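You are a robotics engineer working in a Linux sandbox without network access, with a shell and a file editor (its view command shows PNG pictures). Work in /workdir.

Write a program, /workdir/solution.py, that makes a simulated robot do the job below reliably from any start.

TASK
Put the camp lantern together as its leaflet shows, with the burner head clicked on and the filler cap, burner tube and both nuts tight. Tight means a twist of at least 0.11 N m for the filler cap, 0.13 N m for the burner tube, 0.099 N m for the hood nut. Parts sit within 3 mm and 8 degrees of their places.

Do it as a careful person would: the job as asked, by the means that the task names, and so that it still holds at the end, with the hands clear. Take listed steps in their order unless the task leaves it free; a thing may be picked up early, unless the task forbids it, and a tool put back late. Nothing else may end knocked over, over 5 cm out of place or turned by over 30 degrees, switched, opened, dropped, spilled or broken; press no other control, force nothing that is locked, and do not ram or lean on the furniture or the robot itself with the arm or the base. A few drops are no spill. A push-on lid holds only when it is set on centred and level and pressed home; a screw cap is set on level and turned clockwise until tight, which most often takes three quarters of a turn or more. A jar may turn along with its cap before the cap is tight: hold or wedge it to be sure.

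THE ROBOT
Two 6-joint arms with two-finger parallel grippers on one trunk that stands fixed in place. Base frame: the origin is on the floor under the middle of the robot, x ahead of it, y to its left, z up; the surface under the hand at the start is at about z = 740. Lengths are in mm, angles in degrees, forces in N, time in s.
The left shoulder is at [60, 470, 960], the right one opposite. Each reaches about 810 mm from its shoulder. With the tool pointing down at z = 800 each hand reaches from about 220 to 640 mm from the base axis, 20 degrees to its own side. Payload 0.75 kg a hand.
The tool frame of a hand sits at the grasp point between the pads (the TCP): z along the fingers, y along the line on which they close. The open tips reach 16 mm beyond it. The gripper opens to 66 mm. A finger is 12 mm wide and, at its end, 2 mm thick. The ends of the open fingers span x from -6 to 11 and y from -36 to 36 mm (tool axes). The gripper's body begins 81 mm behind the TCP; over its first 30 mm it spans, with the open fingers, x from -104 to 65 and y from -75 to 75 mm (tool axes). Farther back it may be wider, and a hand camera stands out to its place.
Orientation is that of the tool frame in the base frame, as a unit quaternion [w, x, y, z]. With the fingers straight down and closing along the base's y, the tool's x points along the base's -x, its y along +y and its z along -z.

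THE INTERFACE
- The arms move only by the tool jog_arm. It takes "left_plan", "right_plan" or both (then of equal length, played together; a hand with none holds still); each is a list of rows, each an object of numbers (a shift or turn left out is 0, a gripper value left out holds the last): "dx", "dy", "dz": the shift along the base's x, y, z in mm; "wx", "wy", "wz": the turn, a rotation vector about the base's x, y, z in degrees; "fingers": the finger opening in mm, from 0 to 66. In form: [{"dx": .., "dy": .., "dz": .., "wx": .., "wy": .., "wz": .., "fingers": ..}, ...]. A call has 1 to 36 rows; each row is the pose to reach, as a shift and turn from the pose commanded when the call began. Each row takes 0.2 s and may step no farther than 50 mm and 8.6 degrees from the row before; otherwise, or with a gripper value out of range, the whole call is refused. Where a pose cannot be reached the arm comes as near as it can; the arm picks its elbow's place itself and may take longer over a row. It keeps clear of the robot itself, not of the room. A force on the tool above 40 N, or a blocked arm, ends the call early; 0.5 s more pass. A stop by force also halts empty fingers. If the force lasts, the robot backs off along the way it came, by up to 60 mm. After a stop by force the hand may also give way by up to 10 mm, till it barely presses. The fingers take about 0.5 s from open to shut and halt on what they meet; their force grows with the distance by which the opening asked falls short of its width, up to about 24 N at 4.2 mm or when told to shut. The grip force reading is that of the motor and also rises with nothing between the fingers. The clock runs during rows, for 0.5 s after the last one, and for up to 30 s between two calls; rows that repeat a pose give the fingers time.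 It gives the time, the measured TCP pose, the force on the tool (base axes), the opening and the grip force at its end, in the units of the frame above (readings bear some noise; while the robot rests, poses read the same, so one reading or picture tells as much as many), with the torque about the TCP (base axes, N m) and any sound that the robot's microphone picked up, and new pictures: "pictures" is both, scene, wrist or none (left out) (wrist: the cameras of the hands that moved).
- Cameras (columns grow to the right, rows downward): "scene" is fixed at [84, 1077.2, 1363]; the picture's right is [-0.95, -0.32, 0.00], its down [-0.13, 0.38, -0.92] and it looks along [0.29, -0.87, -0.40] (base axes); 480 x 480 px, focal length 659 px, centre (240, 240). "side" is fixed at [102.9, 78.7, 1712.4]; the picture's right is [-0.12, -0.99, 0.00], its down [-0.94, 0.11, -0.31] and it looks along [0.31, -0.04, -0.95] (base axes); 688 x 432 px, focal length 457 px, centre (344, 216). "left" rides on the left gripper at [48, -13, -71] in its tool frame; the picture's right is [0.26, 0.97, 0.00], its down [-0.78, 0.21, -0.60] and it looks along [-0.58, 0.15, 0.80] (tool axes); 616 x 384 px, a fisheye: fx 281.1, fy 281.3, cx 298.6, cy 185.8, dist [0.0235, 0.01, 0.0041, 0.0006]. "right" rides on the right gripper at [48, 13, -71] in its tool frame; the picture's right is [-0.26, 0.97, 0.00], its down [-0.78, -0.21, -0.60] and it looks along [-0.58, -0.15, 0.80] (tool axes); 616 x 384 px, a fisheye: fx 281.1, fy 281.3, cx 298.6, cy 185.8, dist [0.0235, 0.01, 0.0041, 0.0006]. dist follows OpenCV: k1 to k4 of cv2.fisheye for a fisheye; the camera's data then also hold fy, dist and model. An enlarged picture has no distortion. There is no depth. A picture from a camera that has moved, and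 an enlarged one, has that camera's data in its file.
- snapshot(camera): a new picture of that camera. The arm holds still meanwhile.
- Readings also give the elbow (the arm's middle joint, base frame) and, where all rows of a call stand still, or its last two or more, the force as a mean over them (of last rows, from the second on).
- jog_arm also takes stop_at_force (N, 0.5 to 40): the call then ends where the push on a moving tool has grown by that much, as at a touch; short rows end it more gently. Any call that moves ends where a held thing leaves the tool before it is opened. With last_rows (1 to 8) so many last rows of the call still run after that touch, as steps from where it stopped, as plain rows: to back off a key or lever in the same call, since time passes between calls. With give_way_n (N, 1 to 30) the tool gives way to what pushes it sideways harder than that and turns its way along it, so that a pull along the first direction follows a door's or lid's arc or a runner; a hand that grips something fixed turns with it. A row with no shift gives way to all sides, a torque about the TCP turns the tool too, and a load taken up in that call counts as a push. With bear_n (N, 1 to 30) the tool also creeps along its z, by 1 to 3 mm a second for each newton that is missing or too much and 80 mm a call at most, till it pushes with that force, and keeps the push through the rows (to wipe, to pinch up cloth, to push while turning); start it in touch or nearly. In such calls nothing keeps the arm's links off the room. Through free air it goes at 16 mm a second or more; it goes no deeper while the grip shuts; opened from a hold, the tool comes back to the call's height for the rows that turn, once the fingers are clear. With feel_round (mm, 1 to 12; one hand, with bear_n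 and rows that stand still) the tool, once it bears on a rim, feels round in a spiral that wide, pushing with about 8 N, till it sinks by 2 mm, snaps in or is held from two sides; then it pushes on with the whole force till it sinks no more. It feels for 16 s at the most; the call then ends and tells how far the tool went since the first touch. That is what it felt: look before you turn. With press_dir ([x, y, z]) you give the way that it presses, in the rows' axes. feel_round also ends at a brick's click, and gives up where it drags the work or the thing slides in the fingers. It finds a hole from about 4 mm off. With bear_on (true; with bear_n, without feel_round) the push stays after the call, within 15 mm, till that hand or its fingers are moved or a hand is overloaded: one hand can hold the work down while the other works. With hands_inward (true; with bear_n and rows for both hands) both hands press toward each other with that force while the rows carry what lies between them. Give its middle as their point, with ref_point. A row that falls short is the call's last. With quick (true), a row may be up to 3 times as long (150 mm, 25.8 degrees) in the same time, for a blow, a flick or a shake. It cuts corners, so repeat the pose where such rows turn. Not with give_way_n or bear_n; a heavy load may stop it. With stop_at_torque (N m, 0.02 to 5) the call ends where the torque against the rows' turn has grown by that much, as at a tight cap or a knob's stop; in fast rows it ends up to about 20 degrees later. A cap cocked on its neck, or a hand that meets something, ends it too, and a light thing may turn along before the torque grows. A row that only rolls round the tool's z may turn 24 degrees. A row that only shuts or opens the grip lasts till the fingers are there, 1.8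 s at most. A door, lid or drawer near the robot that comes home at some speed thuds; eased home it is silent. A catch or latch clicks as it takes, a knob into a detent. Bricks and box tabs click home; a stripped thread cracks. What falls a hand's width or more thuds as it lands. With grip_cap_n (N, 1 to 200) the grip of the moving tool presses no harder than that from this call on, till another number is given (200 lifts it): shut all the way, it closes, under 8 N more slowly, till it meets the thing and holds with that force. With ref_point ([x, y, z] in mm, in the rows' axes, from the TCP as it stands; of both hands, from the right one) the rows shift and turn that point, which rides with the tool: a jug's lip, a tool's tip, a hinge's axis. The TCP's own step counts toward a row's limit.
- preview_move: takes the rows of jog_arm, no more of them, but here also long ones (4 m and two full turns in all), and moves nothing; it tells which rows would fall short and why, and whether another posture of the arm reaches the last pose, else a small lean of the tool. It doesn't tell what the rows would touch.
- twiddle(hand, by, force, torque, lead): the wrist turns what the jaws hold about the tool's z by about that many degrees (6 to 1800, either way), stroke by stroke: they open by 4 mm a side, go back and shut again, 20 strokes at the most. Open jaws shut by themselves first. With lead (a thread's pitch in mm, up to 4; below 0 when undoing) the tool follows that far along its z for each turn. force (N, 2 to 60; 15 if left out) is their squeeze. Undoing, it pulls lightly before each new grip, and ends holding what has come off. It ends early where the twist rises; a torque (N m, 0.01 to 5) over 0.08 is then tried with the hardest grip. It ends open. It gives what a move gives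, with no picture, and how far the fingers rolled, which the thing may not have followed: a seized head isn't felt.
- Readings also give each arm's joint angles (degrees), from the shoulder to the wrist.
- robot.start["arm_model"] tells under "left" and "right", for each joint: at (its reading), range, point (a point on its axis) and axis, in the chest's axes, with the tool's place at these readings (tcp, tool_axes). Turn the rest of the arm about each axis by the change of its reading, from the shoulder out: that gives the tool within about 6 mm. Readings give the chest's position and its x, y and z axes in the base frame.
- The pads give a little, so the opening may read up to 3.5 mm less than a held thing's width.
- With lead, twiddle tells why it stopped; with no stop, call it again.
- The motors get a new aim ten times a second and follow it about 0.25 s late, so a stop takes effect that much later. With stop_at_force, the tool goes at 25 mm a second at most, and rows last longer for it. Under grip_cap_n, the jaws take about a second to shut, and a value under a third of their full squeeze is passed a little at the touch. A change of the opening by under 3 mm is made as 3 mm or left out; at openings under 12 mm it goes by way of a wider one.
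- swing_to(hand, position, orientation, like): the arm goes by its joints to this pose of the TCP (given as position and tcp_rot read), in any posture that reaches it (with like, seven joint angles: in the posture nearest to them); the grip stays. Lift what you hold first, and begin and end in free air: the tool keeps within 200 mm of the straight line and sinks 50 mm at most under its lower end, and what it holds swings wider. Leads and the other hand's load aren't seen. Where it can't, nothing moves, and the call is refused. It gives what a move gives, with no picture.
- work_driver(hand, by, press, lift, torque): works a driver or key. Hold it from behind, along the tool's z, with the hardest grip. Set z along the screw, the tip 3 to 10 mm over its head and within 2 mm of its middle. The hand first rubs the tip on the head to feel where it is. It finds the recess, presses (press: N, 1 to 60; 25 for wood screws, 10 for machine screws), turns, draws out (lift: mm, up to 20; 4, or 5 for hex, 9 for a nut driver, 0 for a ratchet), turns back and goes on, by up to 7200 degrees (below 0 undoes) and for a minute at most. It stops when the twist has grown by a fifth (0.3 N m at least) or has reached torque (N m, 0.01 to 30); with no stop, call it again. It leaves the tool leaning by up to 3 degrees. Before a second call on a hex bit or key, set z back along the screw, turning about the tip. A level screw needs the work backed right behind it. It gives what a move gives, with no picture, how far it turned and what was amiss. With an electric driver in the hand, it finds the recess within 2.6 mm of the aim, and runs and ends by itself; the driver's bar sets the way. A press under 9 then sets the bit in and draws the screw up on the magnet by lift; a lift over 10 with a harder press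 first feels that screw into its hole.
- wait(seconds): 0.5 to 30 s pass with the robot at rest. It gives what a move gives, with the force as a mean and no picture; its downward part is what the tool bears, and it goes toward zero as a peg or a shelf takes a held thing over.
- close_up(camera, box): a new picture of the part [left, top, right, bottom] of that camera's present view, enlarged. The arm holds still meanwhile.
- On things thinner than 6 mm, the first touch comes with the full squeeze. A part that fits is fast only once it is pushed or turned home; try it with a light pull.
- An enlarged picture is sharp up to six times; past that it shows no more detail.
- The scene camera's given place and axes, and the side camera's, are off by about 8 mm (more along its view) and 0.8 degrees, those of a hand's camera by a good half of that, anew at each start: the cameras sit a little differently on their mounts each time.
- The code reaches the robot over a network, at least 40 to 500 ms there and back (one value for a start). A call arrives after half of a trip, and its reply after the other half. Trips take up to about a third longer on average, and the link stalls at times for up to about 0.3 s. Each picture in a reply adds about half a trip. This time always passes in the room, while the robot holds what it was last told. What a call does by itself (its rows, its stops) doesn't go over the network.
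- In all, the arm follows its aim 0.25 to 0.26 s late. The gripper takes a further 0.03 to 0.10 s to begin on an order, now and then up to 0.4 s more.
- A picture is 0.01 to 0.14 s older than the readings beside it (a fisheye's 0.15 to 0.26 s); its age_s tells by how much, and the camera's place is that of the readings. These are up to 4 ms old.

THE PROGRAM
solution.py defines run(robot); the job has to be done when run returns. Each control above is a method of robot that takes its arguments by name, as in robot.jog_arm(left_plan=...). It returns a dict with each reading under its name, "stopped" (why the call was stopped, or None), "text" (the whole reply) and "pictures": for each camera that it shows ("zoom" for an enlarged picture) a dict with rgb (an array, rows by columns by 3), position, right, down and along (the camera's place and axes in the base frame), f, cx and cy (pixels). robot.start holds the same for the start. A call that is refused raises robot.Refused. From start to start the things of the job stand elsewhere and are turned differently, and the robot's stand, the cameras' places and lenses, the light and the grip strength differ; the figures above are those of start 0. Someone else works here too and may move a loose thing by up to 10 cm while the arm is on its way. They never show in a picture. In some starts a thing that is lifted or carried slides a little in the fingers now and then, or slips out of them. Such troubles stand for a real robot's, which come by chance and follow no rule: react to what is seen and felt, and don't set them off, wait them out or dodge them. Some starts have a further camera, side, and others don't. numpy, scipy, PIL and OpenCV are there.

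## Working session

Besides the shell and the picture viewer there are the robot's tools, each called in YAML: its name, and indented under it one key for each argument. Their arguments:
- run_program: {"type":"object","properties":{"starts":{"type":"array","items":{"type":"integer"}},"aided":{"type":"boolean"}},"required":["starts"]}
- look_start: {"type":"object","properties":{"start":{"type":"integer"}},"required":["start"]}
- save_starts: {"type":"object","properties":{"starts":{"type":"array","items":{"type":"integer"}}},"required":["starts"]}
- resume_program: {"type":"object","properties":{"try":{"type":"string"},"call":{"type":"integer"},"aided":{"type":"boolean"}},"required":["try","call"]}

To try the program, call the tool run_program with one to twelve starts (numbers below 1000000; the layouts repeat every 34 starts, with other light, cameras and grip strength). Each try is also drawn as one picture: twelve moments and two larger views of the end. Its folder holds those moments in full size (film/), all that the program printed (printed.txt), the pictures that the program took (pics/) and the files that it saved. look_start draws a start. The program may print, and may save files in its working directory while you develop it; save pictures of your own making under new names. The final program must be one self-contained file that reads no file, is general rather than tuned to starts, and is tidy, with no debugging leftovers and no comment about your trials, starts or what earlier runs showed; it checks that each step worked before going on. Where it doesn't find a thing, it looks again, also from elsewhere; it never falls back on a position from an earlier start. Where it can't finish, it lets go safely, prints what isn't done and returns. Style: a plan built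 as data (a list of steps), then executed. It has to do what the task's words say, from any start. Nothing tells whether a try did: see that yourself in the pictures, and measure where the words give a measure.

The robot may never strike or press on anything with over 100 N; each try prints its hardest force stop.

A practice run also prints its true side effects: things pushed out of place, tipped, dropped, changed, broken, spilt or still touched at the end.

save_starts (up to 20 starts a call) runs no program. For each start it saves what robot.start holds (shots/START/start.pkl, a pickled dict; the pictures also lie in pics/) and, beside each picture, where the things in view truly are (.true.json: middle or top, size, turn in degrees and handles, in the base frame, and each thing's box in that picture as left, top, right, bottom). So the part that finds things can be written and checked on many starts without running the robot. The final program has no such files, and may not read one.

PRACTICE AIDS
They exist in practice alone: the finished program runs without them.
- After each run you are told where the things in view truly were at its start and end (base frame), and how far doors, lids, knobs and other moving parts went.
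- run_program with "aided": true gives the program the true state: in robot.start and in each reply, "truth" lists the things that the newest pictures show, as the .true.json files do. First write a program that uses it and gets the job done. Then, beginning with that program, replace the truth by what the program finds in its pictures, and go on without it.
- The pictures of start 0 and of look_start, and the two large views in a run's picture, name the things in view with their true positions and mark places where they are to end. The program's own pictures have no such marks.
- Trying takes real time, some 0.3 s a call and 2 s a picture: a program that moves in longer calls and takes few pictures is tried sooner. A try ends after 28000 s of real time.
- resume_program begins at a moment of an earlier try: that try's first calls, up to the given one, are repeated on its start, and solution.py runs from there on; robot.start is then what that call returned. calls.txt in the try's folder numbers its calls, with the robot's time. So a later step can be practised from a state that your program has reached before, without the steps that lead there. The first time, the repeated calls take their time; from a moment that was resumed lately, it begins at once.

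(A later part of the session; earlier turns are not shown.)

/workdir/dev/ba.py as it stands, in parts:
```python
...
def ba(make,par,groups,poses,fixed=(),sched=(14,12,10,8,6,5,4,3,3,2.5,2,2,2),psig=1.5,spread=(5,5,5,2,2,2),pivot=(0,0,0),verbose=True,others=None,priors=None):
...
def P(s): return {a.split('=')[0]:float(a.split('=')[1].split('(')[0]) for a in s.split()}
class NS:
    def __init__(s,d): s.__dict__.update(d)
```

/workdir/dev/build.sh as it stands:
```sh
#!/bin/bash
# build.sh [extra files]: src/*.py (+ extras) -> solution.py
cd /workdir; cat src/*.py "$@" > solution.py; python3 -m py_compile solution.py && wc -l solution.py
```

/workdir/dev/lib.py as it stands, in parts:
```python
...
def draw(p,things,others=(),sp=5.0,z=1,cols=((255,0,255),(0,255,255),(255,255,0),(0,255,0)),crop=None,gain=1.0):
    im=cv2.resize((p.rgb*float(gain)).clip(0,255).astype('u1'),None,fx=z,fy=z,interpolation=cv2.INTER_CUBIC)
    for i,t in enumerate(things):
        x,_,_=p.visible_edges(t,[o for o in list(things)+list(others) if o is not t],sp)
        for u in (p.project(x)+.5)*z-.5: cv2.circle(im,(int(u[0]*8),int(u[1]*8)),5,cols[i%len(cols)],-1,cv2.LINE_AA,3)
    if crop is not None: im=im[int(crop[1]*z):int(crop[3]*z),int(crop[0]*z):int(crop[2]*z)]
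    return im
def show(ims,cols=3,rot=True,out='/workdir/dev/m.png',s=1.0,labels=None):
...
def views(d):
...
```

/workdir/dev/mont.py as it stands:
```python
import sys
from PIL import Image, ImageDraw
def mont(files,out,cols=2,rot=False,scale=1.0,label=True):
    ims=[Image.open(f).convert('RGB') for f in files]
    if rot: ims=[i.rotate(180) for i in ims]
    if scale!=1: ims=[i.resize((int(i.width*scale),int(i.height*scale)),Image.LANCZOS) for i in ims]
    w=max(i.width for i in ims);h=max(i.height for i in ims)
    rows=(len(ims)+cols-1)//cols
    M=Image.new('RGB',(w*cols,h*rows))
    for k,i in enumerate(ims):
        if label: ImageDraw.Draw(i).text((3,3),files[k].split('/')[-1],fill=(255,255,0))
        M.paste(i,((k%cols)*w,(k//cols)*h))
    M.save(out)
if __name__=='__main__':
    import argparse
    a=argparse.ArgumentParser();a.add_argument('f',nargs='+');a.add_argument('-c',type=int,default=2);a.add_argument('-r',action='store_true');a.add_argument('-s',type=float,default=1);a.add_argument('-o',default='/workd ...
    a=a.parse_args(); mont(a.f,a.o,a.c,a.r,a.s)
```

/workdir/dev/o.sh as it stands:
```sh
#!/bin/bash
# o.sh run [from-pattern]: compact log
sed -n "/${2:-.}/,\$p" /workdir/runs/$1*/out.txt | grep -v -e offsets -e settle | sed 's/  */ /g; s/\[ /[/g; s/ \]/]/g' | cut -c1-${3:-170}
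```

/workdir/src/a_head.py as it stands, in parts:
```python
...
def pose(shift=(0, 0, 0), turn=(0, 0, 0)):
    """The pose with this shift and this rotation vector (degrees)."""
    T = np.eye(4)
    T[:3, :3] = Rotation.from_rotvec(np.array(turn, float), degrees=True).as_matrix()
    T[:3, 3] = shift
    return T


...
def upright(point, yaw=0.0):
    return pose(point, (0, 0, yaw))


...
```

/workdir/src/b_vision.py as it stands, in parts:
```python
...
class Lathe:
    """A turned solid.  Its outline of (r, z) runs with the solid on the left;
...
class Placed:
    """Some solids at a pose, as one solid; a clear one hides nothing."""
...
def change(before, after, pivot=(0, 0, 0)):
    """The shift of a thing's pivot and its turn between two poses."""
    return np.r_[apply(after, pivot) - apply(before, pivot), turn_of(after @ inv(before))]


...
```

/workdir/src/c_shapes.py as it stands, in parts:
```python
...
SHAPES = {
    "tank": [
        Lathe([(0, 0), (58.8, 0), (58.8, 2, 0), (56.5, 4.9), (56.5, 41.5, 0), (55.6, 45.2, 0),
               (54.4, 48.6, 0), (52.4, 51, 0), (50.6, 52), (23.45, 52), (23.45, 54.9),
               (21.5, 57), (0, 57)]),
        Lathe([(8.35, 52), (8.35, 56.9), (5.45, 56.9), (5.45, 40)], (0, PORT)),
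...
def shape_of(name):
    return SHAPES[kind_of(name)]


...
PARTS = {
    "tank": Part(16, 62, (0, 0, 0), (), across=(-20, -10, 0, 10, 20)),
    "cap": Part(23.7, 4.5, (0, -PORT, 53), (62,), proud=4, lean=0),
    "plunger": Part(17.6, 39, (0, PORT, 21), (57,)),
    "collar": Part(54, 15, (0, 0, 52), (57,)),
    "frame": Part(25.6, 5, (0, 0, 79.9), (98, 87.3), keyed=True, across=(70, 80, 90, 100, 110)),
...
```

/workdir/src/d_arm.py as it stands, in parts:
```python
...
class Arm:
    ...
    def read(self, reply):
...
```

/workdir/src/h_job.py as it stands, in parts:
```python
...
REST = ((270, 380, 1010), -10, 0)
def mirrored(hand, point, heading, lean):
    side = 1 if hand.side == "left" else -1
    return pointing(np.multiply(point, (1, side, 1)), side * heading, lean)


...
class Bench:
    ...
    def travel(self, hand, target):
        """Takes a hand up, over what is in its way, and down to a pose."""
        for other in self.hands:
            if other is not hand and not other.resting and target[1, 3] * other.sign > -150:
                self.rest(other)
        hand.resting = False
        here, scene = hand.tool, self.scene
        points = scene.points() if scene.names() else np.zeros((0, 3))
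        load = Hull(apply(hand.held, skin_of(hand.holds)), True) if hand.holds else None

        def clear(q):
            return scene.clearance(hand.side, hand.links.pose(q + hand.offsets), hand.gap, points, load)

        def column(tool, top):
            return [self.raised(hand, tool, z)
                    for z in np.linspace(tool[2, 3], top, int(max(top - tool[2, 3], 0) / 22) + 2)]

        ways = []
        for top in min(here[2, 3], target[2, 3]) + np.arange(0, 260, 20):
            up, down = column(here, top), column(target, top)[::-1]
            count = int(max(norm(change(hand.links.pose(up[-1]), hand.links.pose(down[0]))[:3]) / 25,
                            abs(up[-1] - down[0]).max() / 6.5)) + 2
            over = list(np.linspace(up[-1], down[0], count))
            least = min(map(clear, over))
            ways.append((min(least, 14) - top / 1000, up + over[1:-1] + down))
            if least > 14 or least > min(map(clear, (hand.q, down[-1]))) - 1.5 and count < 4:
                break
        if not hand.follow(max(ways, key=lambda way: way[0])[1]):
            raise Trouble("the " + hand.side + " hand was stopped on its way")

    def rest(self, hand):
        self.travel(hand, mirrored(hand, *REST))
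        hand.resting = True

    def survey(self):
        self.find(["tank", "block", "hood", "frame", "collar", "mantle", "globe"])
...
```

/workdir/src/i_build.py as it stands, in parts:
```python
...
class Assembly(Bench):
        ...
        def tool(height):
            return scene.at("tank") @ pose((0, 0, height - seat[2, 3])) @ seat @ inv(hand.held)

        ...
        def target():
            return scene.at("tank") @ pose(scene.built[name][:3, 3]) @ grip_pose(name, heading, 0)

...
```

View /workdir/dev/m.png

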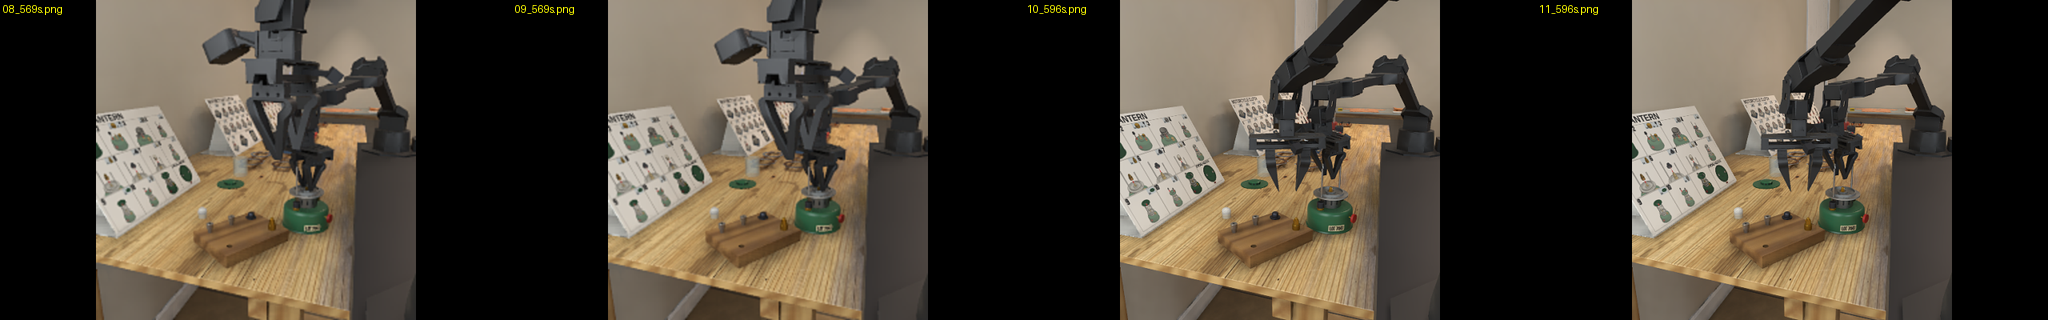

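```bash
cd /workdir; python3 - <<'E'
p='/workdir/src/h_job.py'; s=open(p).read()
s=s.replace('''        """Takes a hand up, over what is in its way, and down to a pose."""
        for other in self.hands:
            if other is not hand and not other.resting and target[1, 3] * other.sign > -150:
                self.rest(other)
        hand.resting = False
        here, scene''','''        """Takes a hand to a pose, with the other one out of its way."""
        for other in self.hands:
            if other is not hand:
                self.rest(other)
        hand.resting = False
        self.fly(hand, target)

    def rest(self, hand):
        if not hand.resting:
            self.fly(hand, mirrored(hand, *REST))
            hand.resting = True

    def fly(self, hand, target):
        """Takes a hand up, over what is in its way, and down to a pose."""
        here, scene''')
s=s.replace('''    def rest(self, hand):
        self.travel(hand, mirrored(hand, *REST))
        hand.resting = True

''','')
open(p,'w').write(s)
E
dev/build.sh dev/debug.py dev/blob.py dev/x4.py
cat > dev/q.sh <<'E'
#!/bin/bash
# q.sh run from [width] : compact log without routine lines
/workdir/dev/o.sh $1 "$2" ${3:-130} | grep -v -e 'grip [0-9]' -e 'look tank' -e 'look block' -e CHECKP -e 'look held' -e 'look seat' -e '^ *[~^]*$' -e '^ File' | sed "s/TRUTH//; s/\.0,/,/g; s/\.0\]/]/g; s/^\[\([0-9]*\) [0-9]*s\]/\1/"
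E
chmod +x dev/q.sh
```

```text
1656 solution.py
```

resume_program:
  try: "031_start1"
  call: 387
  aided: true

```text
start 1: the program ran to its end; ended at 1602 s after 830 calls; force stops 0; side effects: lantern nut1 is still touched; picture: runs/034_start1/film.png
truly, at the start (base frame, mm): pump plunger middle [414.0, 252.0, 770.0], turned -123.0 degrees; slotted collar middle [618.0, 252.0, 754.0], turned -97.0 degrees; lantern frame middle [461.0, -133.0, 782.0], turned -63.0 degrees; hard mantle middle [558.0, 97.0, 754.0], turned -71.0 degrees; glass globe middle [596.0, -284.0, 774.0], turned -98.0 degrees; lantern hood middle [589.0, -169.0, 748.0], turned -103.0 degrees; filler cap middle [383.0, 203.0, 774.0], turned -123.0 degrees; burner tube middle [352.0, 154.0, 781.0], turned -123.0 degrees; burner head middle [416.0, 113.0, 774.0], turned -123.0 degrees; hood nut middle [478.0, 211.0, 777.0], turned -123.0 degrees; hood nut middle [447.0, 162.0, 777.0], turned -123.0 degrees; drilled parts block middle [415.0, 183.0, 757.0], turned -123.0 degrees; lantern tank middle [523.0, 0.0, 789.0], turned -90.0 degrees
truly, at the end (base frame, mm): pump plunger middle [279.0, 116.0, 786.0], turned -119.0 degrees; slotted collar middle [319.0, 102.0, 806.0], turned -68.0 degrees; lantern frame middle [318.0, 102.0, 862.0], turned -18.0 degrees; hard mantle middle [318.0, 103.0, 867.0], turned -43.0 degrees; glass globe middle [318.0, 102.0, 857.0], turned 40.0 degrees; lantern hood middle [318.0, 103.0, 899.0], turned -18.0 degrees; filler cap middle [357.0, 89.0, 800.0], turned -89.0 degrees; burner tube middle [318.0, 102.0, 842.0], turned 169.0 degrees; burner head middle [318.0, 102.0, 857.0], turned -96.0 degrees; hood nut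 middle [283.0, 114.0, 907.0], turned 72.0 degrees; hood nut middle [282.0, 30.0, 937.0], turned 161.0 degrees; lantern tank middle [316.0, 96.0, 789.0], turned -18.0 degrees; drilled parts block middle [423.0, 213.0, 757.0], turned -127.0 degrees; friction plate middle [460.0, -438.0, 754.0], turned -76.0 degrees; long plate rest middle [460.0, -510.0, 746.0], turned -90.0 degrees; friction plate middle [460.0, -582.0, 754.0], turned -90.0 degrees
nut 1 d to {hand.gap:.0f} mm on the {name}")
<run_path>.Trouble: the fingers closed to 12 mm on the nut 1

nut 2 ^^^^^^^^^^^
  File "solution.py", line 1454, in set_on
    raise Lost("tank")
<run_path>.Lost: tank
```

```bash
cd /workdir; dev/q.sh 034 '= tube' | awk '/ to \[/{k++; if(k%2) next} {print}' | head -150
```

```text
443 ========= tube
443 grip left lean 0.0
450 look tube share 0.69 n 326 at [347.33 151.39 766.81] -33.2 step [0.09 0.14 -0.19 -0.07 -0.12 0.14]
455 look tube share 0.74 n 315 at [346.83 152.23 766.94] -33.6 step [0.11 -0.08 -0.06 -0.03 -0.05 0.03]
466 held tube [-0.38 -0.01 13.41] [0.3 0.61 -57.3]
471 held tube [-0.42 0.12 13.26] [0.24 0.4 -57.3]
477 to [0. 0. 100.] -> [-0.8 0.1 98.1] tilt [0.2 -0.1] yaw -140.2 Fz 1.8
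479 to [0. 0. 98.] -> [0.7 -0.7 96.8] tilt [-0.1 0.] yaw -140.2 Fz 2.9
481 to [0. 0. 96.] -> [0.6 -0.6 96.4] tilt [-0.1 0.] yaw -140.2 Fz 2.3
483 to [0. 0. 93.] -> [0.2 -0.2 95.7] tilt [0.1 -0.1] yaw -140.2 Fz 3.8
485 to [0. 0. 89.9] -> [-1.6 1.1 92.4] tilt [0.7 -0.4] yaw -140.2 Fz 14.4
485 stroke (290, 250)
495 turned 39 twist 0.03 lag 0.60 Fz 5.6 tips [-0.73 0.97 97.05]
496  [('r tube', [291, 53, 847], 64.0), ('n tank', [285, 56, 789], -116.0)]
504 turned 78 twist 0.07 lag 1.09 Fz 7.8 tips [0.3 -0.79 96.18]
505  [('r tube', [292, 51, 847], 26.0), ('n tank', [286, 54, 789], -116.0)]
514 turned 118 twist 0.02 lag 0.71 Fz 4.6 tips [-0.01 1.42 97.74]
515  [('r tube', [291, 52, 847], -13.0), ('n tank', [285, 55, 789], -116.0)]
527 turned 157 twist 0.08 lag 0.78 Fz 9.0 tips [-0.29 -1.31 97.33]
528  [('r tube', [291, 52, 846], -52.0), ('n tank', [285, 55, 789], -116.0)]
538 turned 196 twist -0.01 lag 0.63 Fz 8.8 tips [-0.06 0.48 97.35]
539  [('r tube', [291, 52, 846], -91.0), ('n tank', [285, 55, 789], -116.0)]
549 turned 236 twist -0.00 lag 0.49 Fz 5.8 tips [-0.91 1.5 97.61]
550  [('r tube', [290, 53, 846], -130.0), ('n tank', [284, 56, 789], -116.0)]
562 turned 275 twist 0.07 lag 0.60 Fz 8.2 tips [-1.14 0.54 95.54]
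563  [('r tube', [289, 53, 846], -168.0), ('n tank', [283, 56, 789], -115.0)]
573 turned 314 twist 0.06 lag 0.57 Fz 5.8 tips [-1.08 -0.93 96.32]
574  [('r tube', [290, 54, 846], 152.0), ('n tank', [284, 56, 789], -116.0)]
581 turned 354 twist 0.13 lag 1.05 Fz 8.8 tips [-0.88 -0.25 95.46]
582  [('r tube', [290, 54, 846], 114.0), ('n tank', [284, 57, 789], -116.0)]
594 turned 393 twist 0.00 lag 0.30 Fz 6.4 tips [-1.56 0.49 96.24]
595  [('r tube', [289, 55, 846], 75.0), ('n tank', [283, 58, 789], -115.0)]
603 turned 432 twist 0.08 lag 0.73 Fz 7.4 tips [-0.13 -0.68 95.69]
604  [('r tube', [290, 54, 845], 35.0), ('n tank', [284, 57, 789], -115.0)]
614 turned 472 twist 0.12 lag 0.40 Fz 7.9 tips [-0.21 -0.82 96.29]
615  [('r tube', [290, 54, 845], -4.0), ('n tank', [284, 57, 789], -115.0)]
624 turned 511 twist 0.08 lag 1.04 Fz 3.3 tips [-0.18 0.19 94.28]
625  [('r tube', [290, 54, 845], -43.0), ('n tank', [284, 57, 789], -115.0)]
635 turned 550 twist 0.02 lag 0.61 Fz 9.7 tips [-0.19 0.05 96.87]
636  [('r tube', [290, 54, 845], -83.0), ('n tank', [284, 57, 789], -115.0)]
646 turned 589 twist 0.02 lag 0.45 Fz 7.8 tips [0.01 -0.33 95.16]
647  [('r tube', [290, 54, 845], -122.0), ('n tank', [284, 57, 789], -115.0)]
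656 turned 629 twist 0.06 lag 0.27 Fz 11.1 tips [-0.01 -0.35 95.35]
657  [('r tube', [290, 54, 845], -162.0), ('n tank', [284, 57, 789], -115.0)]
666 turned 669 twist 0.05 lag 0.42 Fz 11.9 tips [-0.24 -0.42 93.99]
667  [('r tube', [290, 54, 845], 158.0), ('n tank', [284, 57, 789], -115.0)]
677 turned 708 twist 0.07 lag 0.68 Fz 5.1 tips [-0.81 -0.54 96.29]
678  [('r tube', [290, 55, 845], 119.0), ('n tank', [284, 58, 789], -116.0)]
688 turned 748 twist -0.03 lag 0.34 Fz 5.1 tips [0.04 0.27 92.86]
689  [('r tube', [290, 55, 844], 79.0), ('n tank', [284, 58, 789], -116.0)]
697 turned 787 twist 0.09 lag 0.23 Fz 4.5 tips [-0.05 0.47 94.13]
698  [('r tube', [290, 55, 844], 40.0), ('n tank', [284, 58, 789], -116.0)]
706 turned 827 twist 0.03 lag 0.56 Fz 8.9 tips [-0.04 -1.19 94.7]
707  [('r tube', [290, 55, 844], 1.0), ('n tank', [284, 58, 789], -116.0)]
719 turned 866 twist 0.02 lag 0.70 Fz 9.6 tips [0.28 -0.2 95.05]
720  [('r tube', [290, 54, 844], -39.0), ('n tank', [284, 57, 789], -116.0)]
728 turned 906 twist 0.05 lag 0.68 Fz 12.0 tips [0.4 0.33 92.61]
729  [('r tube', [290, 55, 844], -78.0), ('n tank', [284, 57, 789], -116.0)]
738 turned 945 twist 0.02 lag 0.39 Fz 5.7 tips [-0.17 0.02 94.45]
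739  [('r tube', [290, 55, 844], -118.0), ('n tank', [284, 58, 789], -116.0)]
751 turned 984 twist 0.04 lag 0.77 Fz 6.9 tips [-0.05 -0.72 93.93]
752  [('r tube', [290, 54, 844], -157.0), ('n tank', [284, 57, 789], -116.0)]
762 turned 1024 twist 0.10 lag 0.56 Fz 11.1 tips [0.5 -0.4 94.51]
763  [('r tube', [290, 54, 843], 164.0), ('n tank', [284, 57, 789], -116.0)]
773 turned 1063 twist 0.07 lag 1.05 Fz 8.6 tips [0.19 -1.08 91.22]
774  [('r tube', [290, 54, 843], 125.0), ('n tank', [284, 57, 789], -116.0)]
783 turned 1102 twist 0.08 lag 0.82 Fz 7.5 tips [-0.11 0.26 93.09]
784  [('r tube', [290, 54, 843], 86.0), ('n tank', [284, 57, 789], -116.0)]
791 turned 1141 twist 0.02 lag 0.47 Fz 8.5 tips [-0.41 0.16 92.39]
792  [('r tube', [290, 54, 843], 47.0), ('n tank', [284, 57, 789], -116.0)]
798 turned 1181 twist 0.03 lag 0.27 Fz 11.5 tips [-0.26 -0.1 90.79]
799  [('r tube', [290, 54, 843], 7.0), ('n tank', [284, 57, 789], -116.0)]
808 turned 1220 twist 0.09 lag 0.86 Fz 9.8 tips [-0.2 0.33 92.15]
809  [('r tube', [289, 54, 843], -32.0), ('n tank', [283, 57, 789], -116.0)]
819 turned 1259 twist 0.11 lag 0.53 Fz 9.0 tips [0.4 -0.84 95.06]
820  [('r tube', [291, 55, 843], -71.0), ('n tank', [285, 58, 789], -116.0)]
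830 turned 1298 twist 0.03 lag 0.66 Fz 4.0 tips [-0.35 -0.33 90.81]
831  [('r tube', [290, 55, 842], -110.0), ('n tank', [284, 58, 789], -116.0)]
842 turned 1338 twist -0.01 lag 0.33 Fz 6.7 tips [0.02 0.02 93.57]
843  [('r tube', [290, 55, 842], -150.0), ('n tank', [284, 58, 789], -116.0)]
853 turned 1378 twist 0.05 lag 0.56 Fz 5.6 tips [0.29 1.26 90.75]
854  [('r tube', [290, 55, 842], 171.0), ('n tank', [284, 58, 789], -116.0)]
861 turned 1417 twist 0.03 lag 0.57 Fz 8.5 tips [-0.3 -0.5 93.18]
862  [('r tube', [290, 55, 842], 132.0), ('n tank', [284, 58, 789], -116.0)]
874 turned 1456 twist 0.11 lag 0.89 Fz 7.4 tips [0.75 0.49 95.02]
875  [('r tube', [290, 55, 842], 93.0), ('n tank', [284, 58, 789], -116.0)]
882 stopped jog_arm stopped in row 3 (left hand): the torque grew by the amount asked; the commanded pose is now the measu
882 turned 1472 twist -0.17 lag 0.00 Fz 2.6 tips [0.41 0.41 90.97]
883  [('r tube', [290, 55, 842], 82.0), ('n tank', [284, 58, 789], -116.0)]
886 turned 4 twist 0.12 lag 1.15 Fz 11.2 tips [0.49 0.49 90.67]
887  [('r tube', [290, 55, 842], 80.0), ('n tank', [284, 58, 789], -116.0)]
889 turned 9 twist 0.16 lag 1.66 Fz 11.5 tips [0.42 0.64 90.76]
890  [('r tube', [290, 55, 842], 76.0), ('n tank', [284, 58, 789], -116.0)]
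892 turned 14 twist 0.20 lag 1.73 Fz 11.6 tips [0.53 0.87 90.67]
893  [('r tube', [290, 55, 842], 73.0), ('n tank', [284, 58, 789], -116.0)]
895 turned 18 twist 0.22 lag 2.11 Fz 12.6 tips [0.71 1.21 90.56]
896  [('r tube', [290, 55, 842], 71.0), ('n tank', [284, 58, 789], -116.0)]
903 SEAT tube [0.03 -0.12 88.98] tilt [0.32 -0.34] yaw 0.0 share 0.75
904  [('r tube', [290, 55, 842], 71.0), ('n tank', [284, 58, 789], -116.0)]
904 ========= head
904 grip left lean 0.0
910 look head share 0.76 n 328 at [409.95 111.15 766.8] -33.9 step [0.25 -0.16 -0.2 0.08 0.05 -0.01]
915 look head share 0.72 n 330 at [409.68 111.38 766.77] -33.9 step [-0.31 0.49 -0.23 0.07 0.05 -0.01]
926 held head [0.47 0.27 17.85] [0.11 0.3 -57.3]
931 held head [0.52 0.37 17.85] [-0.08 -0.12 -57.3]
937 to [0. 0. 118.9] -> [-1.6 1.3 115.5] tilt [0.8 0.1] yaw -79.7 Fz -0.9
939 to [0. 0. 116.9] -> [0.6 -0. 115.2] tilt [0.2 0.2] yaw -79.8 Fz 0.8
941 to [0. 0. 114.9] -> [0.4 -0.5 115.2] tilt [0.3 0.3] yaw -80.0 Fz 3.6
943 to [0. 0. 111.9] -> [0.3 -0.3 115.] tilt [0.3 0.2] yaw -80.0 Fz 3.2
945 to [0. 0. 111.4] -> [0.3 -0.4 114.8] tilt [0.3 0.2] yaw -80.0 Fz 5.3
947 to [1.2 0. 111.4] -> [0.4 -0.5 113.5] tilt [0.4 0.1] yaw -79.9 Fz 5.6
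949 to [0. 0. 106.7] -> [0.3 -0.4 113.2] tilt [0.5 0.] yaw -80.0 Fz 7.8
949 ["left joints allow a turn about the tool's z of: [110, -230]"] None
950 ["left joints allow a turn about the tool's z of: [110, -230]"] None
951 to [0. 0. 99.2] -> [0.3 -0.3 110.5] tilt [0.8 0.1] yaw -79.5 Fz 12.9
951 ["left joints allow a turn about the tool's z of: [110, -230]"] None
952 ["left joints allow a turn about the tool's z of: [110, -230]", 'heard: snap'] None
953 to [0. 0. 87.4] -> [-0.2 -0.1 107.6] tilt [1.4 -0.3] yaw -79.7 Fz 18.2
953 ["left joints allow a turn about the tool's z of: [110, -230]"] None
954 ["left joints allow a turn about the tool's z of: [110, -230]"] None
956 SIGHT foot [0.88 -1.49 107.82] tilt [1.37 0.59] shares 0.60 0.86 tank moved [-0.42 1.22 -0.22 -0.13 -0.08 0.] slip [-0
963 SEAT head [0.11 -0.43 109.13] tilt [1.96 -0.52] yaw -79.7 share 0.71
964  [('r head', [290, 56, 857], 167.0), ('n tank', [284, 59, 789], -116.0)]
964 ========= mantle
964 grip left lean 20.0
968 look mantle share 0.81 n 211 at [552.01 95.14 741.43] -0.1 step [-5.55 7.11 1.43 -0.04 -0.24 -0.14]
971 look mantle share 0.80 n 205 at [551.04 94.85 739.69] 0.0 step [-0.45 -0.45 -0.31 0.07 0.1 0.]
980 held mantle [1.53 0.11 17.93] [-19.64 -0.07 -53.83]
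985 held mantle [1.96 -0.11 17.78] [-19.79 -0.08 -53.77]
990 to [0. 0. 128.4] -> [0.3 0.2 128.3] tilt [0. 0.] yaw -50.0 Fz 4.0
992 to [0. 0. 126.4] -> [-0.1 0.6 125.1] tilt [0.2 -0.1] yaw -50.0 Fz 2.9
994 to [0. 0. 124.4] -> [-0.4 0.8 123.6] tilt [0.3 -0.2] yaw -50.0 Fz 1.3
996 to [0. 0. 121.9] -> [0.1 -0.2 121.6] tilt [0.3 -0.3] yaw -50.0 Fz 2.9
998 to [0. 0. 116.7] -> [0.6 -0.3 117.4] tilt [0.4 -0.3] yaw -49.8 Fz 2.9
1000 to [0. 0. 111.2] -> [-0.1 -0.4 113.3] tilt [0.7 -0.7] yaw -49.8 Fz 6.3
1008 SEAT mantle [-0.38 -0.24 113.53] tilt [0.55 -0.38] yaw -49.8 share 0.84
1009  [('mantle', [289, 56, 867], -147.0), ('n tank', [284, 59, 789], -116.0)]
1009 ========= globe
1009 grip right lean 10.000000000000028
1014 look globe share 0.66 n 469 at [594.94 -284.71 740.06] -0.0 step [7.12 8.94 0.06 0.02 0.02 -0.02]
1017 look globe share 0.68 n 613 at [594.94 -284.94 740.03] -0.0 step [0.02 -0.11 0.03 0.01 -0.03 -0.]
1025 held globe [-1.12 -0.1 17.49] [-9.69 0.19 -56.47]
1030 held globe [-1.17 -0.04 17.33] [-9.67 0.1 -56.48]
1035 to [0. 0. 167.9] -> [1.2 -0.3 164.8] tilt [-0.2 0.] yaw 69.9 Fz 2.3
1037 to [0. 0. 165.9] -> [0.2 -0.3 164.7] tilt [-0.2 0.1] yaw 70.2 Fz -1.7
1039 to [0. 0. 163.9] -> [-0.5 -0.9 163.9] tilt [-0.1 0.2] yaw 70.2 Fz 0.0
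1041 to [0. 0. 161.4] -> [-0.6 -0.1 163.1] tilt [-0.2 0.1] yaw 70.2 Fz -1.4
1047 to [0. 0. 92.9] -> [-0.1 2.9 96.8] tilt [-0. -0.7] yaw 70.1 Fz 1.4
1049 to [0. 0. 90.9] -> [-0.5 -0.7 90.2] tilt [-0. 0.4] yaw 70.2 Fz 0.9
1051 to [0. 0. 88.9] -> [-0.3 -0.4 88.4] tilt [0.1 0.4] yaw 70.2 Fz -0.2
```

```bash
cd /workdir; dev/q.sh 034 '1051 ' 140| awk '/ to \[/{k++; if(k%2) next} {print}' | head -70; grep -B1 -A3 -i 'heard' runs/034*/replies.txt | grep -i heard
```

```text
1052 to [0. 0. 87.9] -> [0.7 0.5 88.4] tilt [0.1 0.3] yaw 70.2 Fz 1.0
1054 to [0. 0. 84.9] -> [0.8 -0. 85.2] tilt [-0.1 0.4] yaw 70.2 Fz -0.7
1056 to [0. 0. 80.9] -> [-0.3 0.5 82.9] tilt [-0.3 0.7] yaw 70.2 Fz 0.2
1063 SEAT globe [-0.55 0.26 82.4] tilt [0.09 0.62] yaw 70.2 share 0.60
1064  [(' globe', [289, 57, 857], -54.0), ('n tank', [284, 59, 789], -116.0)]
1064 ========= hood
1064 grip right lean 20.0
1068 look hood share 0.85 n 482 at [586.38 -171.54 743.11] -13.9 step [4.38 4.85 3.11 0.28 -0.15 0.8]
1071 look hood share 0.87 n 525 at [586.75 -171.77 739.44] -13.4 step [0.41 0.06 -0.56 -0.17 0.19 -0.04]
1077 held hood [2.24 0.02 18.1] [-19.88 -0.04 -53.74]
1082 held hood [2.06 0.22 17.98] [-19.74 -0.2 -53.79]
1088 to [0. 0. 166.9] -> [-0. -0.5 164.7] tilt [0. 0.4] yaw -0.1 Fz -1.8
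1090 to [0. 0. 164.9] -> [-0.2 1.3 164.9] tilt [-0.1 -0.] yaw 0.1 Fz 4.2
1092 to [0. 0. 162.9] -> [0.1 -0.7 160.7] tilt [-0.4 0.7] yaw 0.2 Fz -2.1
1094 to [0. 0. 159.9] -> [-0.6 0.6 159.1] tilt [-0.3 0.6] yaw 0.2 Fz 2.1
1096 to [0. 0. 151.1] -> [-0.2 -0.1 151.9] tilt [-0.5 1.5] yaw 0.1 Fz 2.0
1104 SEAT hood [-0.23 0.59 151.78] tilt [0.16 -0.] yaw -0.2 share 0.89
1105  [('n hood', [290, 57, 899], -115.0), ('od nut', [478, 211, 777], -123.0), ('od nut', [447, 162, 777], -
1105 ========= nut 1
1105 grip left lean 0.0
1112 look nut 1 share 0.58 n 234 at [472.54 208.74 766.65] -33.4 step [0.1 -0.14 -0.35 -0.06 0.05 0.03]
1117 look nut 1 share 0.63 n 230 at [472.67 208.86 766.72] -33.5 step [0.21 -0.17 -0.28 -0.03 0.03 0.03]
1123 held nut 1 [-1.11 0.24 16.75] [-0.33 -0.3 -57.3]
1128 held nut 1 [-1.1 0.2 16.8] [-0.47 -0.29 -57.3]
1133 to [0. 0. 167.9] -> [-0.4 0. 166.4] tilt [0. -0.] yaw -50.2 Fz 2.4
1135 to [0. 0. 165.9] -> [-0.8 0.3 164.6] tilt [0.2 -0.1] yaw -50.3 Fz 1.9
1137 to [0. 0. 163.9] -> [-0.3 -0.2 163.5] tilt [0.2 -0.1] yaw -50.3 Fz 4.5
1139 to [0. 0. 161.4] -> [1.2 -1.4 162.6] tilt [-0.2 0.1] yaw -50.2 Fz 4.7
1141 to [0. 0. 158.1] -> [-1.7 1.5 157.1] tilt [1. -0.8] yaw -50.2 Fz 0.4
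1142 stroke (140, -195)
1155 turned 333 twist 0.03 lag 2.33 Fz 11.4 tips [1.48 3.49 168.53]
1156  [('od nut', [307, 96, 908], -140.0), ('od nut', [447, 163, 777], -122.0), ('n tank', [287, 65, 789], -1
1167 turned 666 twist 0.06 lag 1.96 Fz 11.5 tips [2.64 0.65 170.78]
1168  [('od nut', [311, 96, 908], -105.0), ('od nut', [447, 163, 777], -122.0), ('n tank', [290, 65, 789], -1
1180 turned 1000 twist 0.07 lag 1.30 Fz 12.4 tips [1.2 7.27 168.99]
1181  [('od nut', [315, 101, 907], -71.0), ('od nut', [447, 163, 777], -122.0), ('n tank', [293, 70, 789], -1
1192 Traceback (most recent call last):
 try: step(job,name)
 job.screw(hand,name); save(job,'seated_'+name); tighten(job,hand,name,4 if name=='tube' else 6)
 self.regrip(hand, name, first, turned - seen > 80)
 self.close_on(hand, name)
 raise Trouble(f"the fingers closed to {hand.gap:.0f} mm on the {name}")
<run_path>.Trouble: the fingers closed to 12 mm on the nut 1
1195 stopped jog_arm stopped in row 5 (left hand): the held thing left the tool; the commanded pose is now the measured one
1195 ========= nut 2
1195 grip left lean 0.0
1201 look nut 2 share 0.54 n 229 at [447.41 187.8 766.8] -38.6 step [-0.04 -0.16 -0.2 0.02 0.03 -0.]
1206 look nut 2 share 0.56 n 232 at [446.9 187.77 766.8] -38.7 step [0.03 0.02 -0.2 0.04 0.03 -0.01]
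1212 held nut 2 [-2.19 0.09 16.37] [0.23 0.76 -57.29]
1215 Traceback (most recent call last):
 try: step(job,name)
 job.set_on(hand,name); save(job,'on_'+name)
 raise Lost("tank")
<run_path>.Lost: tank
heard: snap
```

View /workdir/runs/034_start1/film.png

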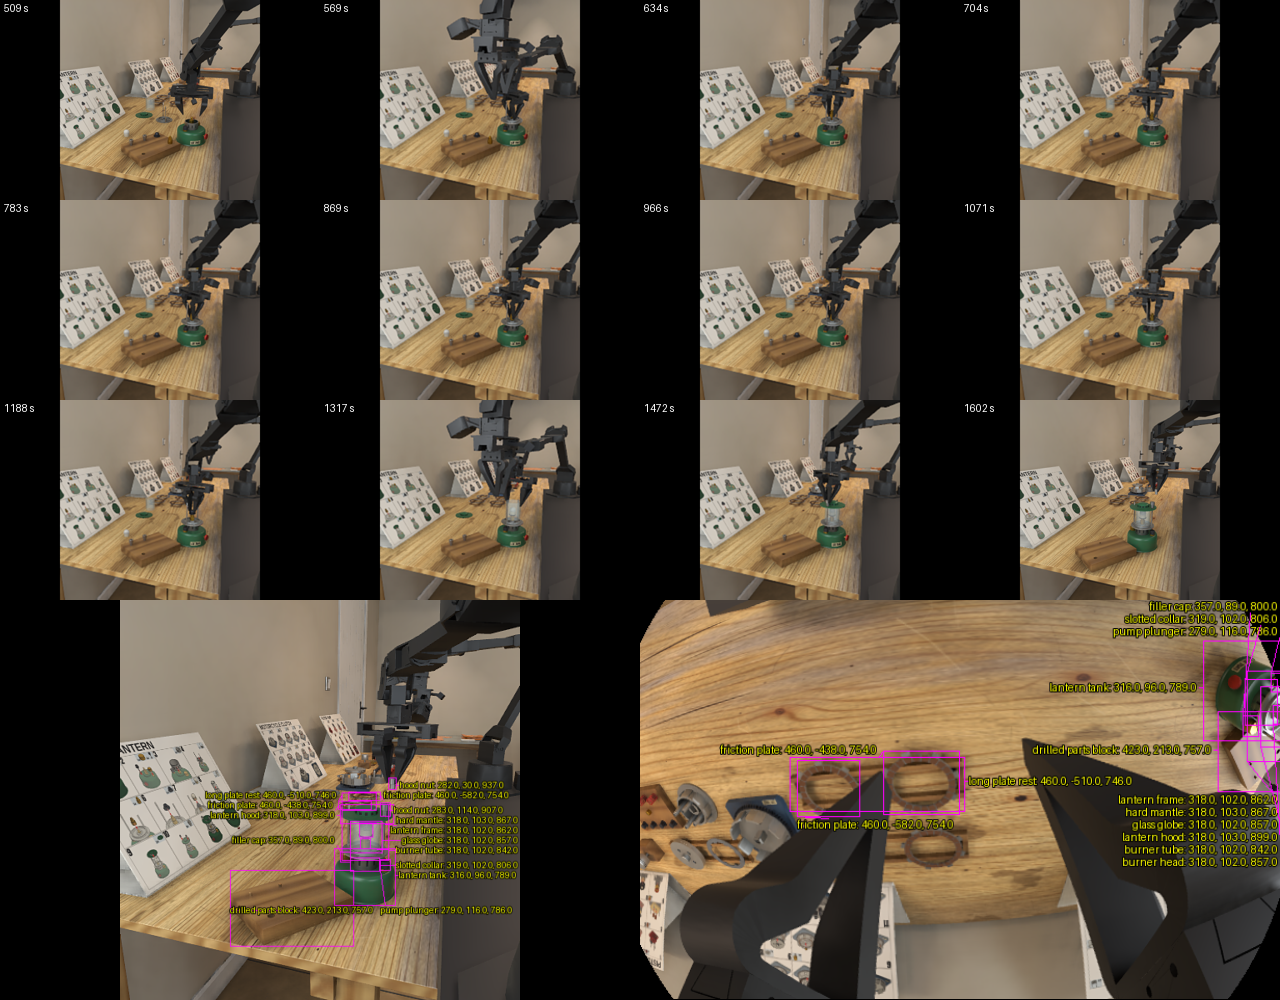

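```bash
cd /workdir; grep 'look tank' runs/034*/out.txt | sed 's/  */ /g' | awk '{printf "%s %s/%s; ", $1,$6,$8}' | tr -d '['; echo; dev/o.sh 034 '^.1142 ' 170 | head -44 | grep -v TRUTH; grep settle runs/034*/out.txt | tail -6 | cut -c1-120; d=runs/034_start1; ls $d | grep -e v11[2-9] | tr '\n' ' '
```

```text
404 0.82/407; 409 0.79/461; 421 0.78/437; 440 0.69/879; 469 0.66/621; 474 0.67/714; 490 0.70/656; 520 0.71/684; 555 0.69/654; 587 0.74/659; 620 0.72/669; 652 0.72/653; 683 0.72/659; 712 0.73/661; 744 0.73/687; 779 0.70/686; 804 0.71/653; 836 0.68/683; 867 0.73/672; 901 0.68/879; 929 0.67/927; 934 0.70/865; 961 0.65/1062; 983 0.58/990; 988 0.58/995; 1006 0.60/1140; 1028 0.62/1339; 1033 0.58/1397; 1045 0.62/1084; 1061 0.62/1224; 1080 0.62/468; 1085 0.73/478; 1102 0.60/695; 1126 0.65/661; 1131 0.64/746; 1147 0.56/421; 1162 0.53/387; 1174 0.48/397; 1187 0.13/483; 1215 0.16/339; 
[1142 1442s] to [0. 0. 155.8] -> [-1.5 1.2 157.1] tilt [1. -0.8] yaw -50.2 Fz 4.5
[1142 1442s] CHECKPOINT on_nut 1
[1142 1442s] stroke (140, -195)
[1144 1444s] grip 24 -> 23.9 0.2
[1147 1452s] look tank share 0.56 n 421 at [284.46 59.11 739.8] -19.3 step [2.11 2.48 -0.2 0.08 -0.05 7.48]
[1152 1459s] grip 0 -> 14.4 31.4
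[1155 1475s] turned 333 twist 0.03 lag 2.33 Fz 11.4 tips [1.48 3.49 168.53]
[1158 1477s] grip 24 -> 24.4 0.1
[1162 1489s] look tank share 0.53 n 387 at [288.09 61.6 739.9] -20.5 step [3.76 2.54 -0.1 0.06 -0.03 -1.21]
[1164 1492s] grip 0 -> 14.4 30.9
[1167 1508s] turned 666 twist 0.06 lag 1.96 Fz 11.5 tips [2.64 0.65 170.78]
[1170 1510s] grip 24 -> 24.4 0.1
[1174 1522s] look tank share 0.48 n 397 at [289.98 62.2 739.95] -25.1 step [1.99 0.6 -0.05 0.06 -0.04 -4.5]
[1177 1526s] grip 0 -> 14.7 31.3
[1180 1544s] turned 1000 twist 0.07 lag 1.30 Fz 12.4 tips [1.2 7.27 168.99]
[1183 1546s] grip 24 -> 24.4 0.0
[1187 1558s] look tank share 0.13 n 483 at [284.03 68.12 739.97] -10.7 step [-3.92 6.57 -0.03 0. 0. 9.86]
[1192 1566s] grip 0 -> 11.7 31.2
[1192 1566s] Traceback (most recent call last):
 File "solution.py", line 1651, in run
 try: step(job,name)
 ~~~~^^^^^^^^^^
 File "solution.py", line 1638, in step
 job.screw(hand,name); save(job,'seated_'+name); tighten(job,hand,name,4 if name=='tube' else 6)
 ~~~~~~~~~^^^^^^^^^^^
 File "solution.py", line 1527, in screw
 self.regrip(hand, name, first, turned - seen > 80)
 ~~~~~~~~~~~^^^^^^^^^^^^^^^^^^^^^^^^^^^^^^^^^^^^^^^
 File "solution.py", line 1518, in regrip
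 self.close_on(hand, name)
 ~~~~~~~~~~~~~^^^^^^^^^^^^
 File "solution.py", line 1338, in close_on
 raise Trouble(f"the fingers closed to {hand.gap:.0f} mm on the {name}")
<run_path>.Trouble: the fingers closed to 12 mm on the nut 1

[1195 1569s] stopped jog_arm stopped in row 5 (left hand): the held thing left the tool; the commanded pose is now the measured one
[1195 1569s] ========= nut 2
[1195 1569s] grip left lean 0.0
[1196 1570s] grip 32 -> 32.0 0.0
[1199 1578s] look block share 0.71 n 225 at [417.78 212.23 740.38] -38.6 step [9.05 30.43 0.38 0.1 -0.09 -5.05]
[1201 1580s] look nut 2 share 0.54 n 229 at [447.41 187.8 766.8] -38.6 step [-0.04 -0.16 -0.2 0.02 0.03 -0.]
[1151 1458s] settle False [-0.08 -1.13  0.44] [ 0.29 -0.6   0.36]
[1163 1491s] settle True [ 0.49 -0.25 -1.12] [-0.1  -0.23 -0.84]
[1176 1525s] settle True [ 0.35 -0.46 -1.66] [ 0.04  0.23 -0.29]
[1191 1565s] settle False [ 0.12 -0.18  0.47] [-0.12 -0.07  0.21]
[1207 1587s] settle True [ 0.46 -1.06  1.24] [ 0.18 -0.12  0.36]
[1208 1589s] settle True [ 0.15 -0.95  0.71] [ 0.1 -0.2  0.2]
v1123_held_nut_1.jpg v1126_tank.jpg v1128_held_nut_1.jpg v1131_tank.jpg v1147_tank.jpg v1162_tank.jpg v1174_tank.jpg v1187_tank.jpg v1194_fail.jpg v1199_block.jpg 
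```

```bash
cd /workdir; d=runs/034_start1; python3 dev/mont.py $d/v1131_tank.jpg $d/v1147_tank.jpg $d/v1174_tank.jpg $d/v1187_tank.jpg $d/v1102_tank.jpg $d/v1006_tank.jpg -c 3 -s 0.85
```

```text
(no output)
```

View /workdir/dev/m.png

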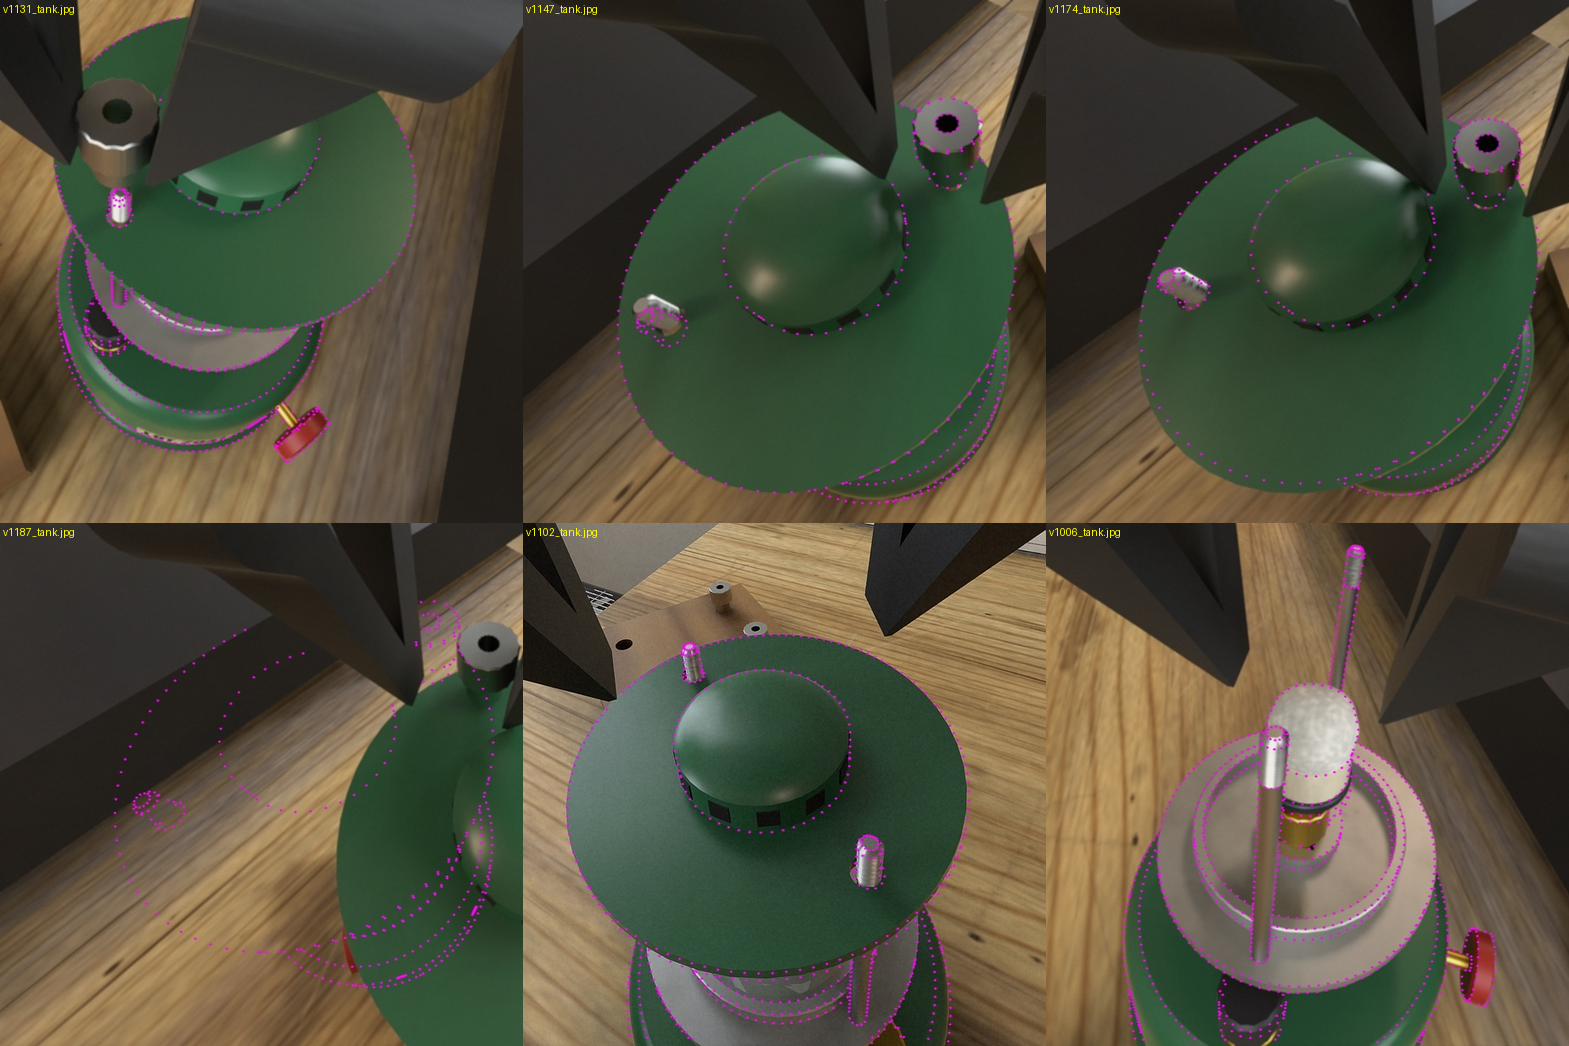

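```bash
cd /workdir/dev; cat > s6.py <<'E'
from ba import *
V=[v for v in views(34) if v.tag=='tank' and v.call in(440,469,520,683,901,929,934,961,983,988,1006,1028,1033,1045,1061,1080,1085,1102,1126,1131)]
def make(p):
    p=NS(p)
    sh=dict(SHAPES)
    sh['frame']=[Lathe([(0,0),(p.fr,0),(p.fr,p.ft),(p.ro,p.ft),(p.ro,p.rh),(p.ri,p.rh),(p.ri,p.ft),(p.hr,p.ft),(p.hr,p.hh),(0,p.hh)]),
        *(Lathe([(p.rr,p.ft),(p.rr,p.th),(p.rr,p.rt-1),(p.rr-.9,p.rt),(0,p.rt)],(0,y)) for y in(p.rod,-p.rod))]
    sh['hood']=[Lathe([(0,0),(p.Hr,0),(p.Hr,p.Ht),(20.65,p.Ht),(20.65,11.9,0),(19.9,12.8,0),(10,15.3,0),(0,16)])]
    z=dict(cap=53,plunger=21,collar=52,frame=p.zf,tube=p.zt,head=p.zh,mantle=p.zm,globe=p.zg,hood=p.zH)
    def S(v):
        out=list(sh['tank'])
        for n,at in v.built.items():
            if n=='globe' or (n=='tube' and v.call<900): continue
            out.append(Placed(sh[n],upright((*PARTS[n].seat[:2],z[n]),p.yaw*(v.call>900) if n=='frame' else 0)))
        return out
    return S
par=P('fr=42.35 ft=4 ro=31.85 ri=29.15 rh=10 hr=12.8 hh=9 rr=2.3 th=73.4 rt=85 rod=36.5 Hr=47.2 Ht=2.9 zf=79.9 zt=88.9 zh=110.4 zm=113.8 zg=83.9 zH=151.5 yaw=0')
oth=[[Placed(shape_of(h[2]),v.tool@h[3]) for h in v.hands if h[2]] for v in V]
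par,ps=ba(make,par,[[v] for v in V],[v.found for v in V],fixed=('zg',),sched=(5,4,3,3,2.5,2,2),pivot=(0,0,70),others=oth)
print(np.array([change(v.found,p,(0,0,70)) for v,p in zip(V,ps)]).round(1)[::3])
k=[i for i,v in enumerate(V) if v.call in(901,961,1085,1126)]
show([draw(V[i],[Placed(make(par)(V[i]),ps[i])],z=1) for i in k],2)
E
time python3 s6.py
```

```text
share 0.71 fr=43.06 ft=2.86(0.19) ro=32.25 ri=29.64 rh=8.86(0.18) hr=13.01 hh=7.94(0.25) rr=2.30 th=73.10(0.21) rt=85.09(0.19) rod=37.09 Hr=47.94(0.09) Ht=2.75(0.17) zf=79.88(0.20) zt=87.56(0.18) zh=108.92(0.16) zm=113.93(0.18) zH=151.74(0.23) yaw=0.34
[[ 0.4  0.4  0.3  0.1  0.1 -0.7]
 [-0.1 -0.4  0.2  0.5  0.1 -0.1]
 [-0.1 -0.2  0.2  0.5 -0.1 -0.4]
 [-0.4 -0.9 -0.1  0.2  0.  -0.7]
 [ 0.6  0.8 -1.4 -0.1  0.1 -0.6]
 [ 1.1  0.7 -1.   0.  -0.1 -0.6]
 [ 0.1 -0.5 -1.5  0.4  0.   0.1]]
real	0m23.963s
user	0m24.819s
sys	0m0.348s
```

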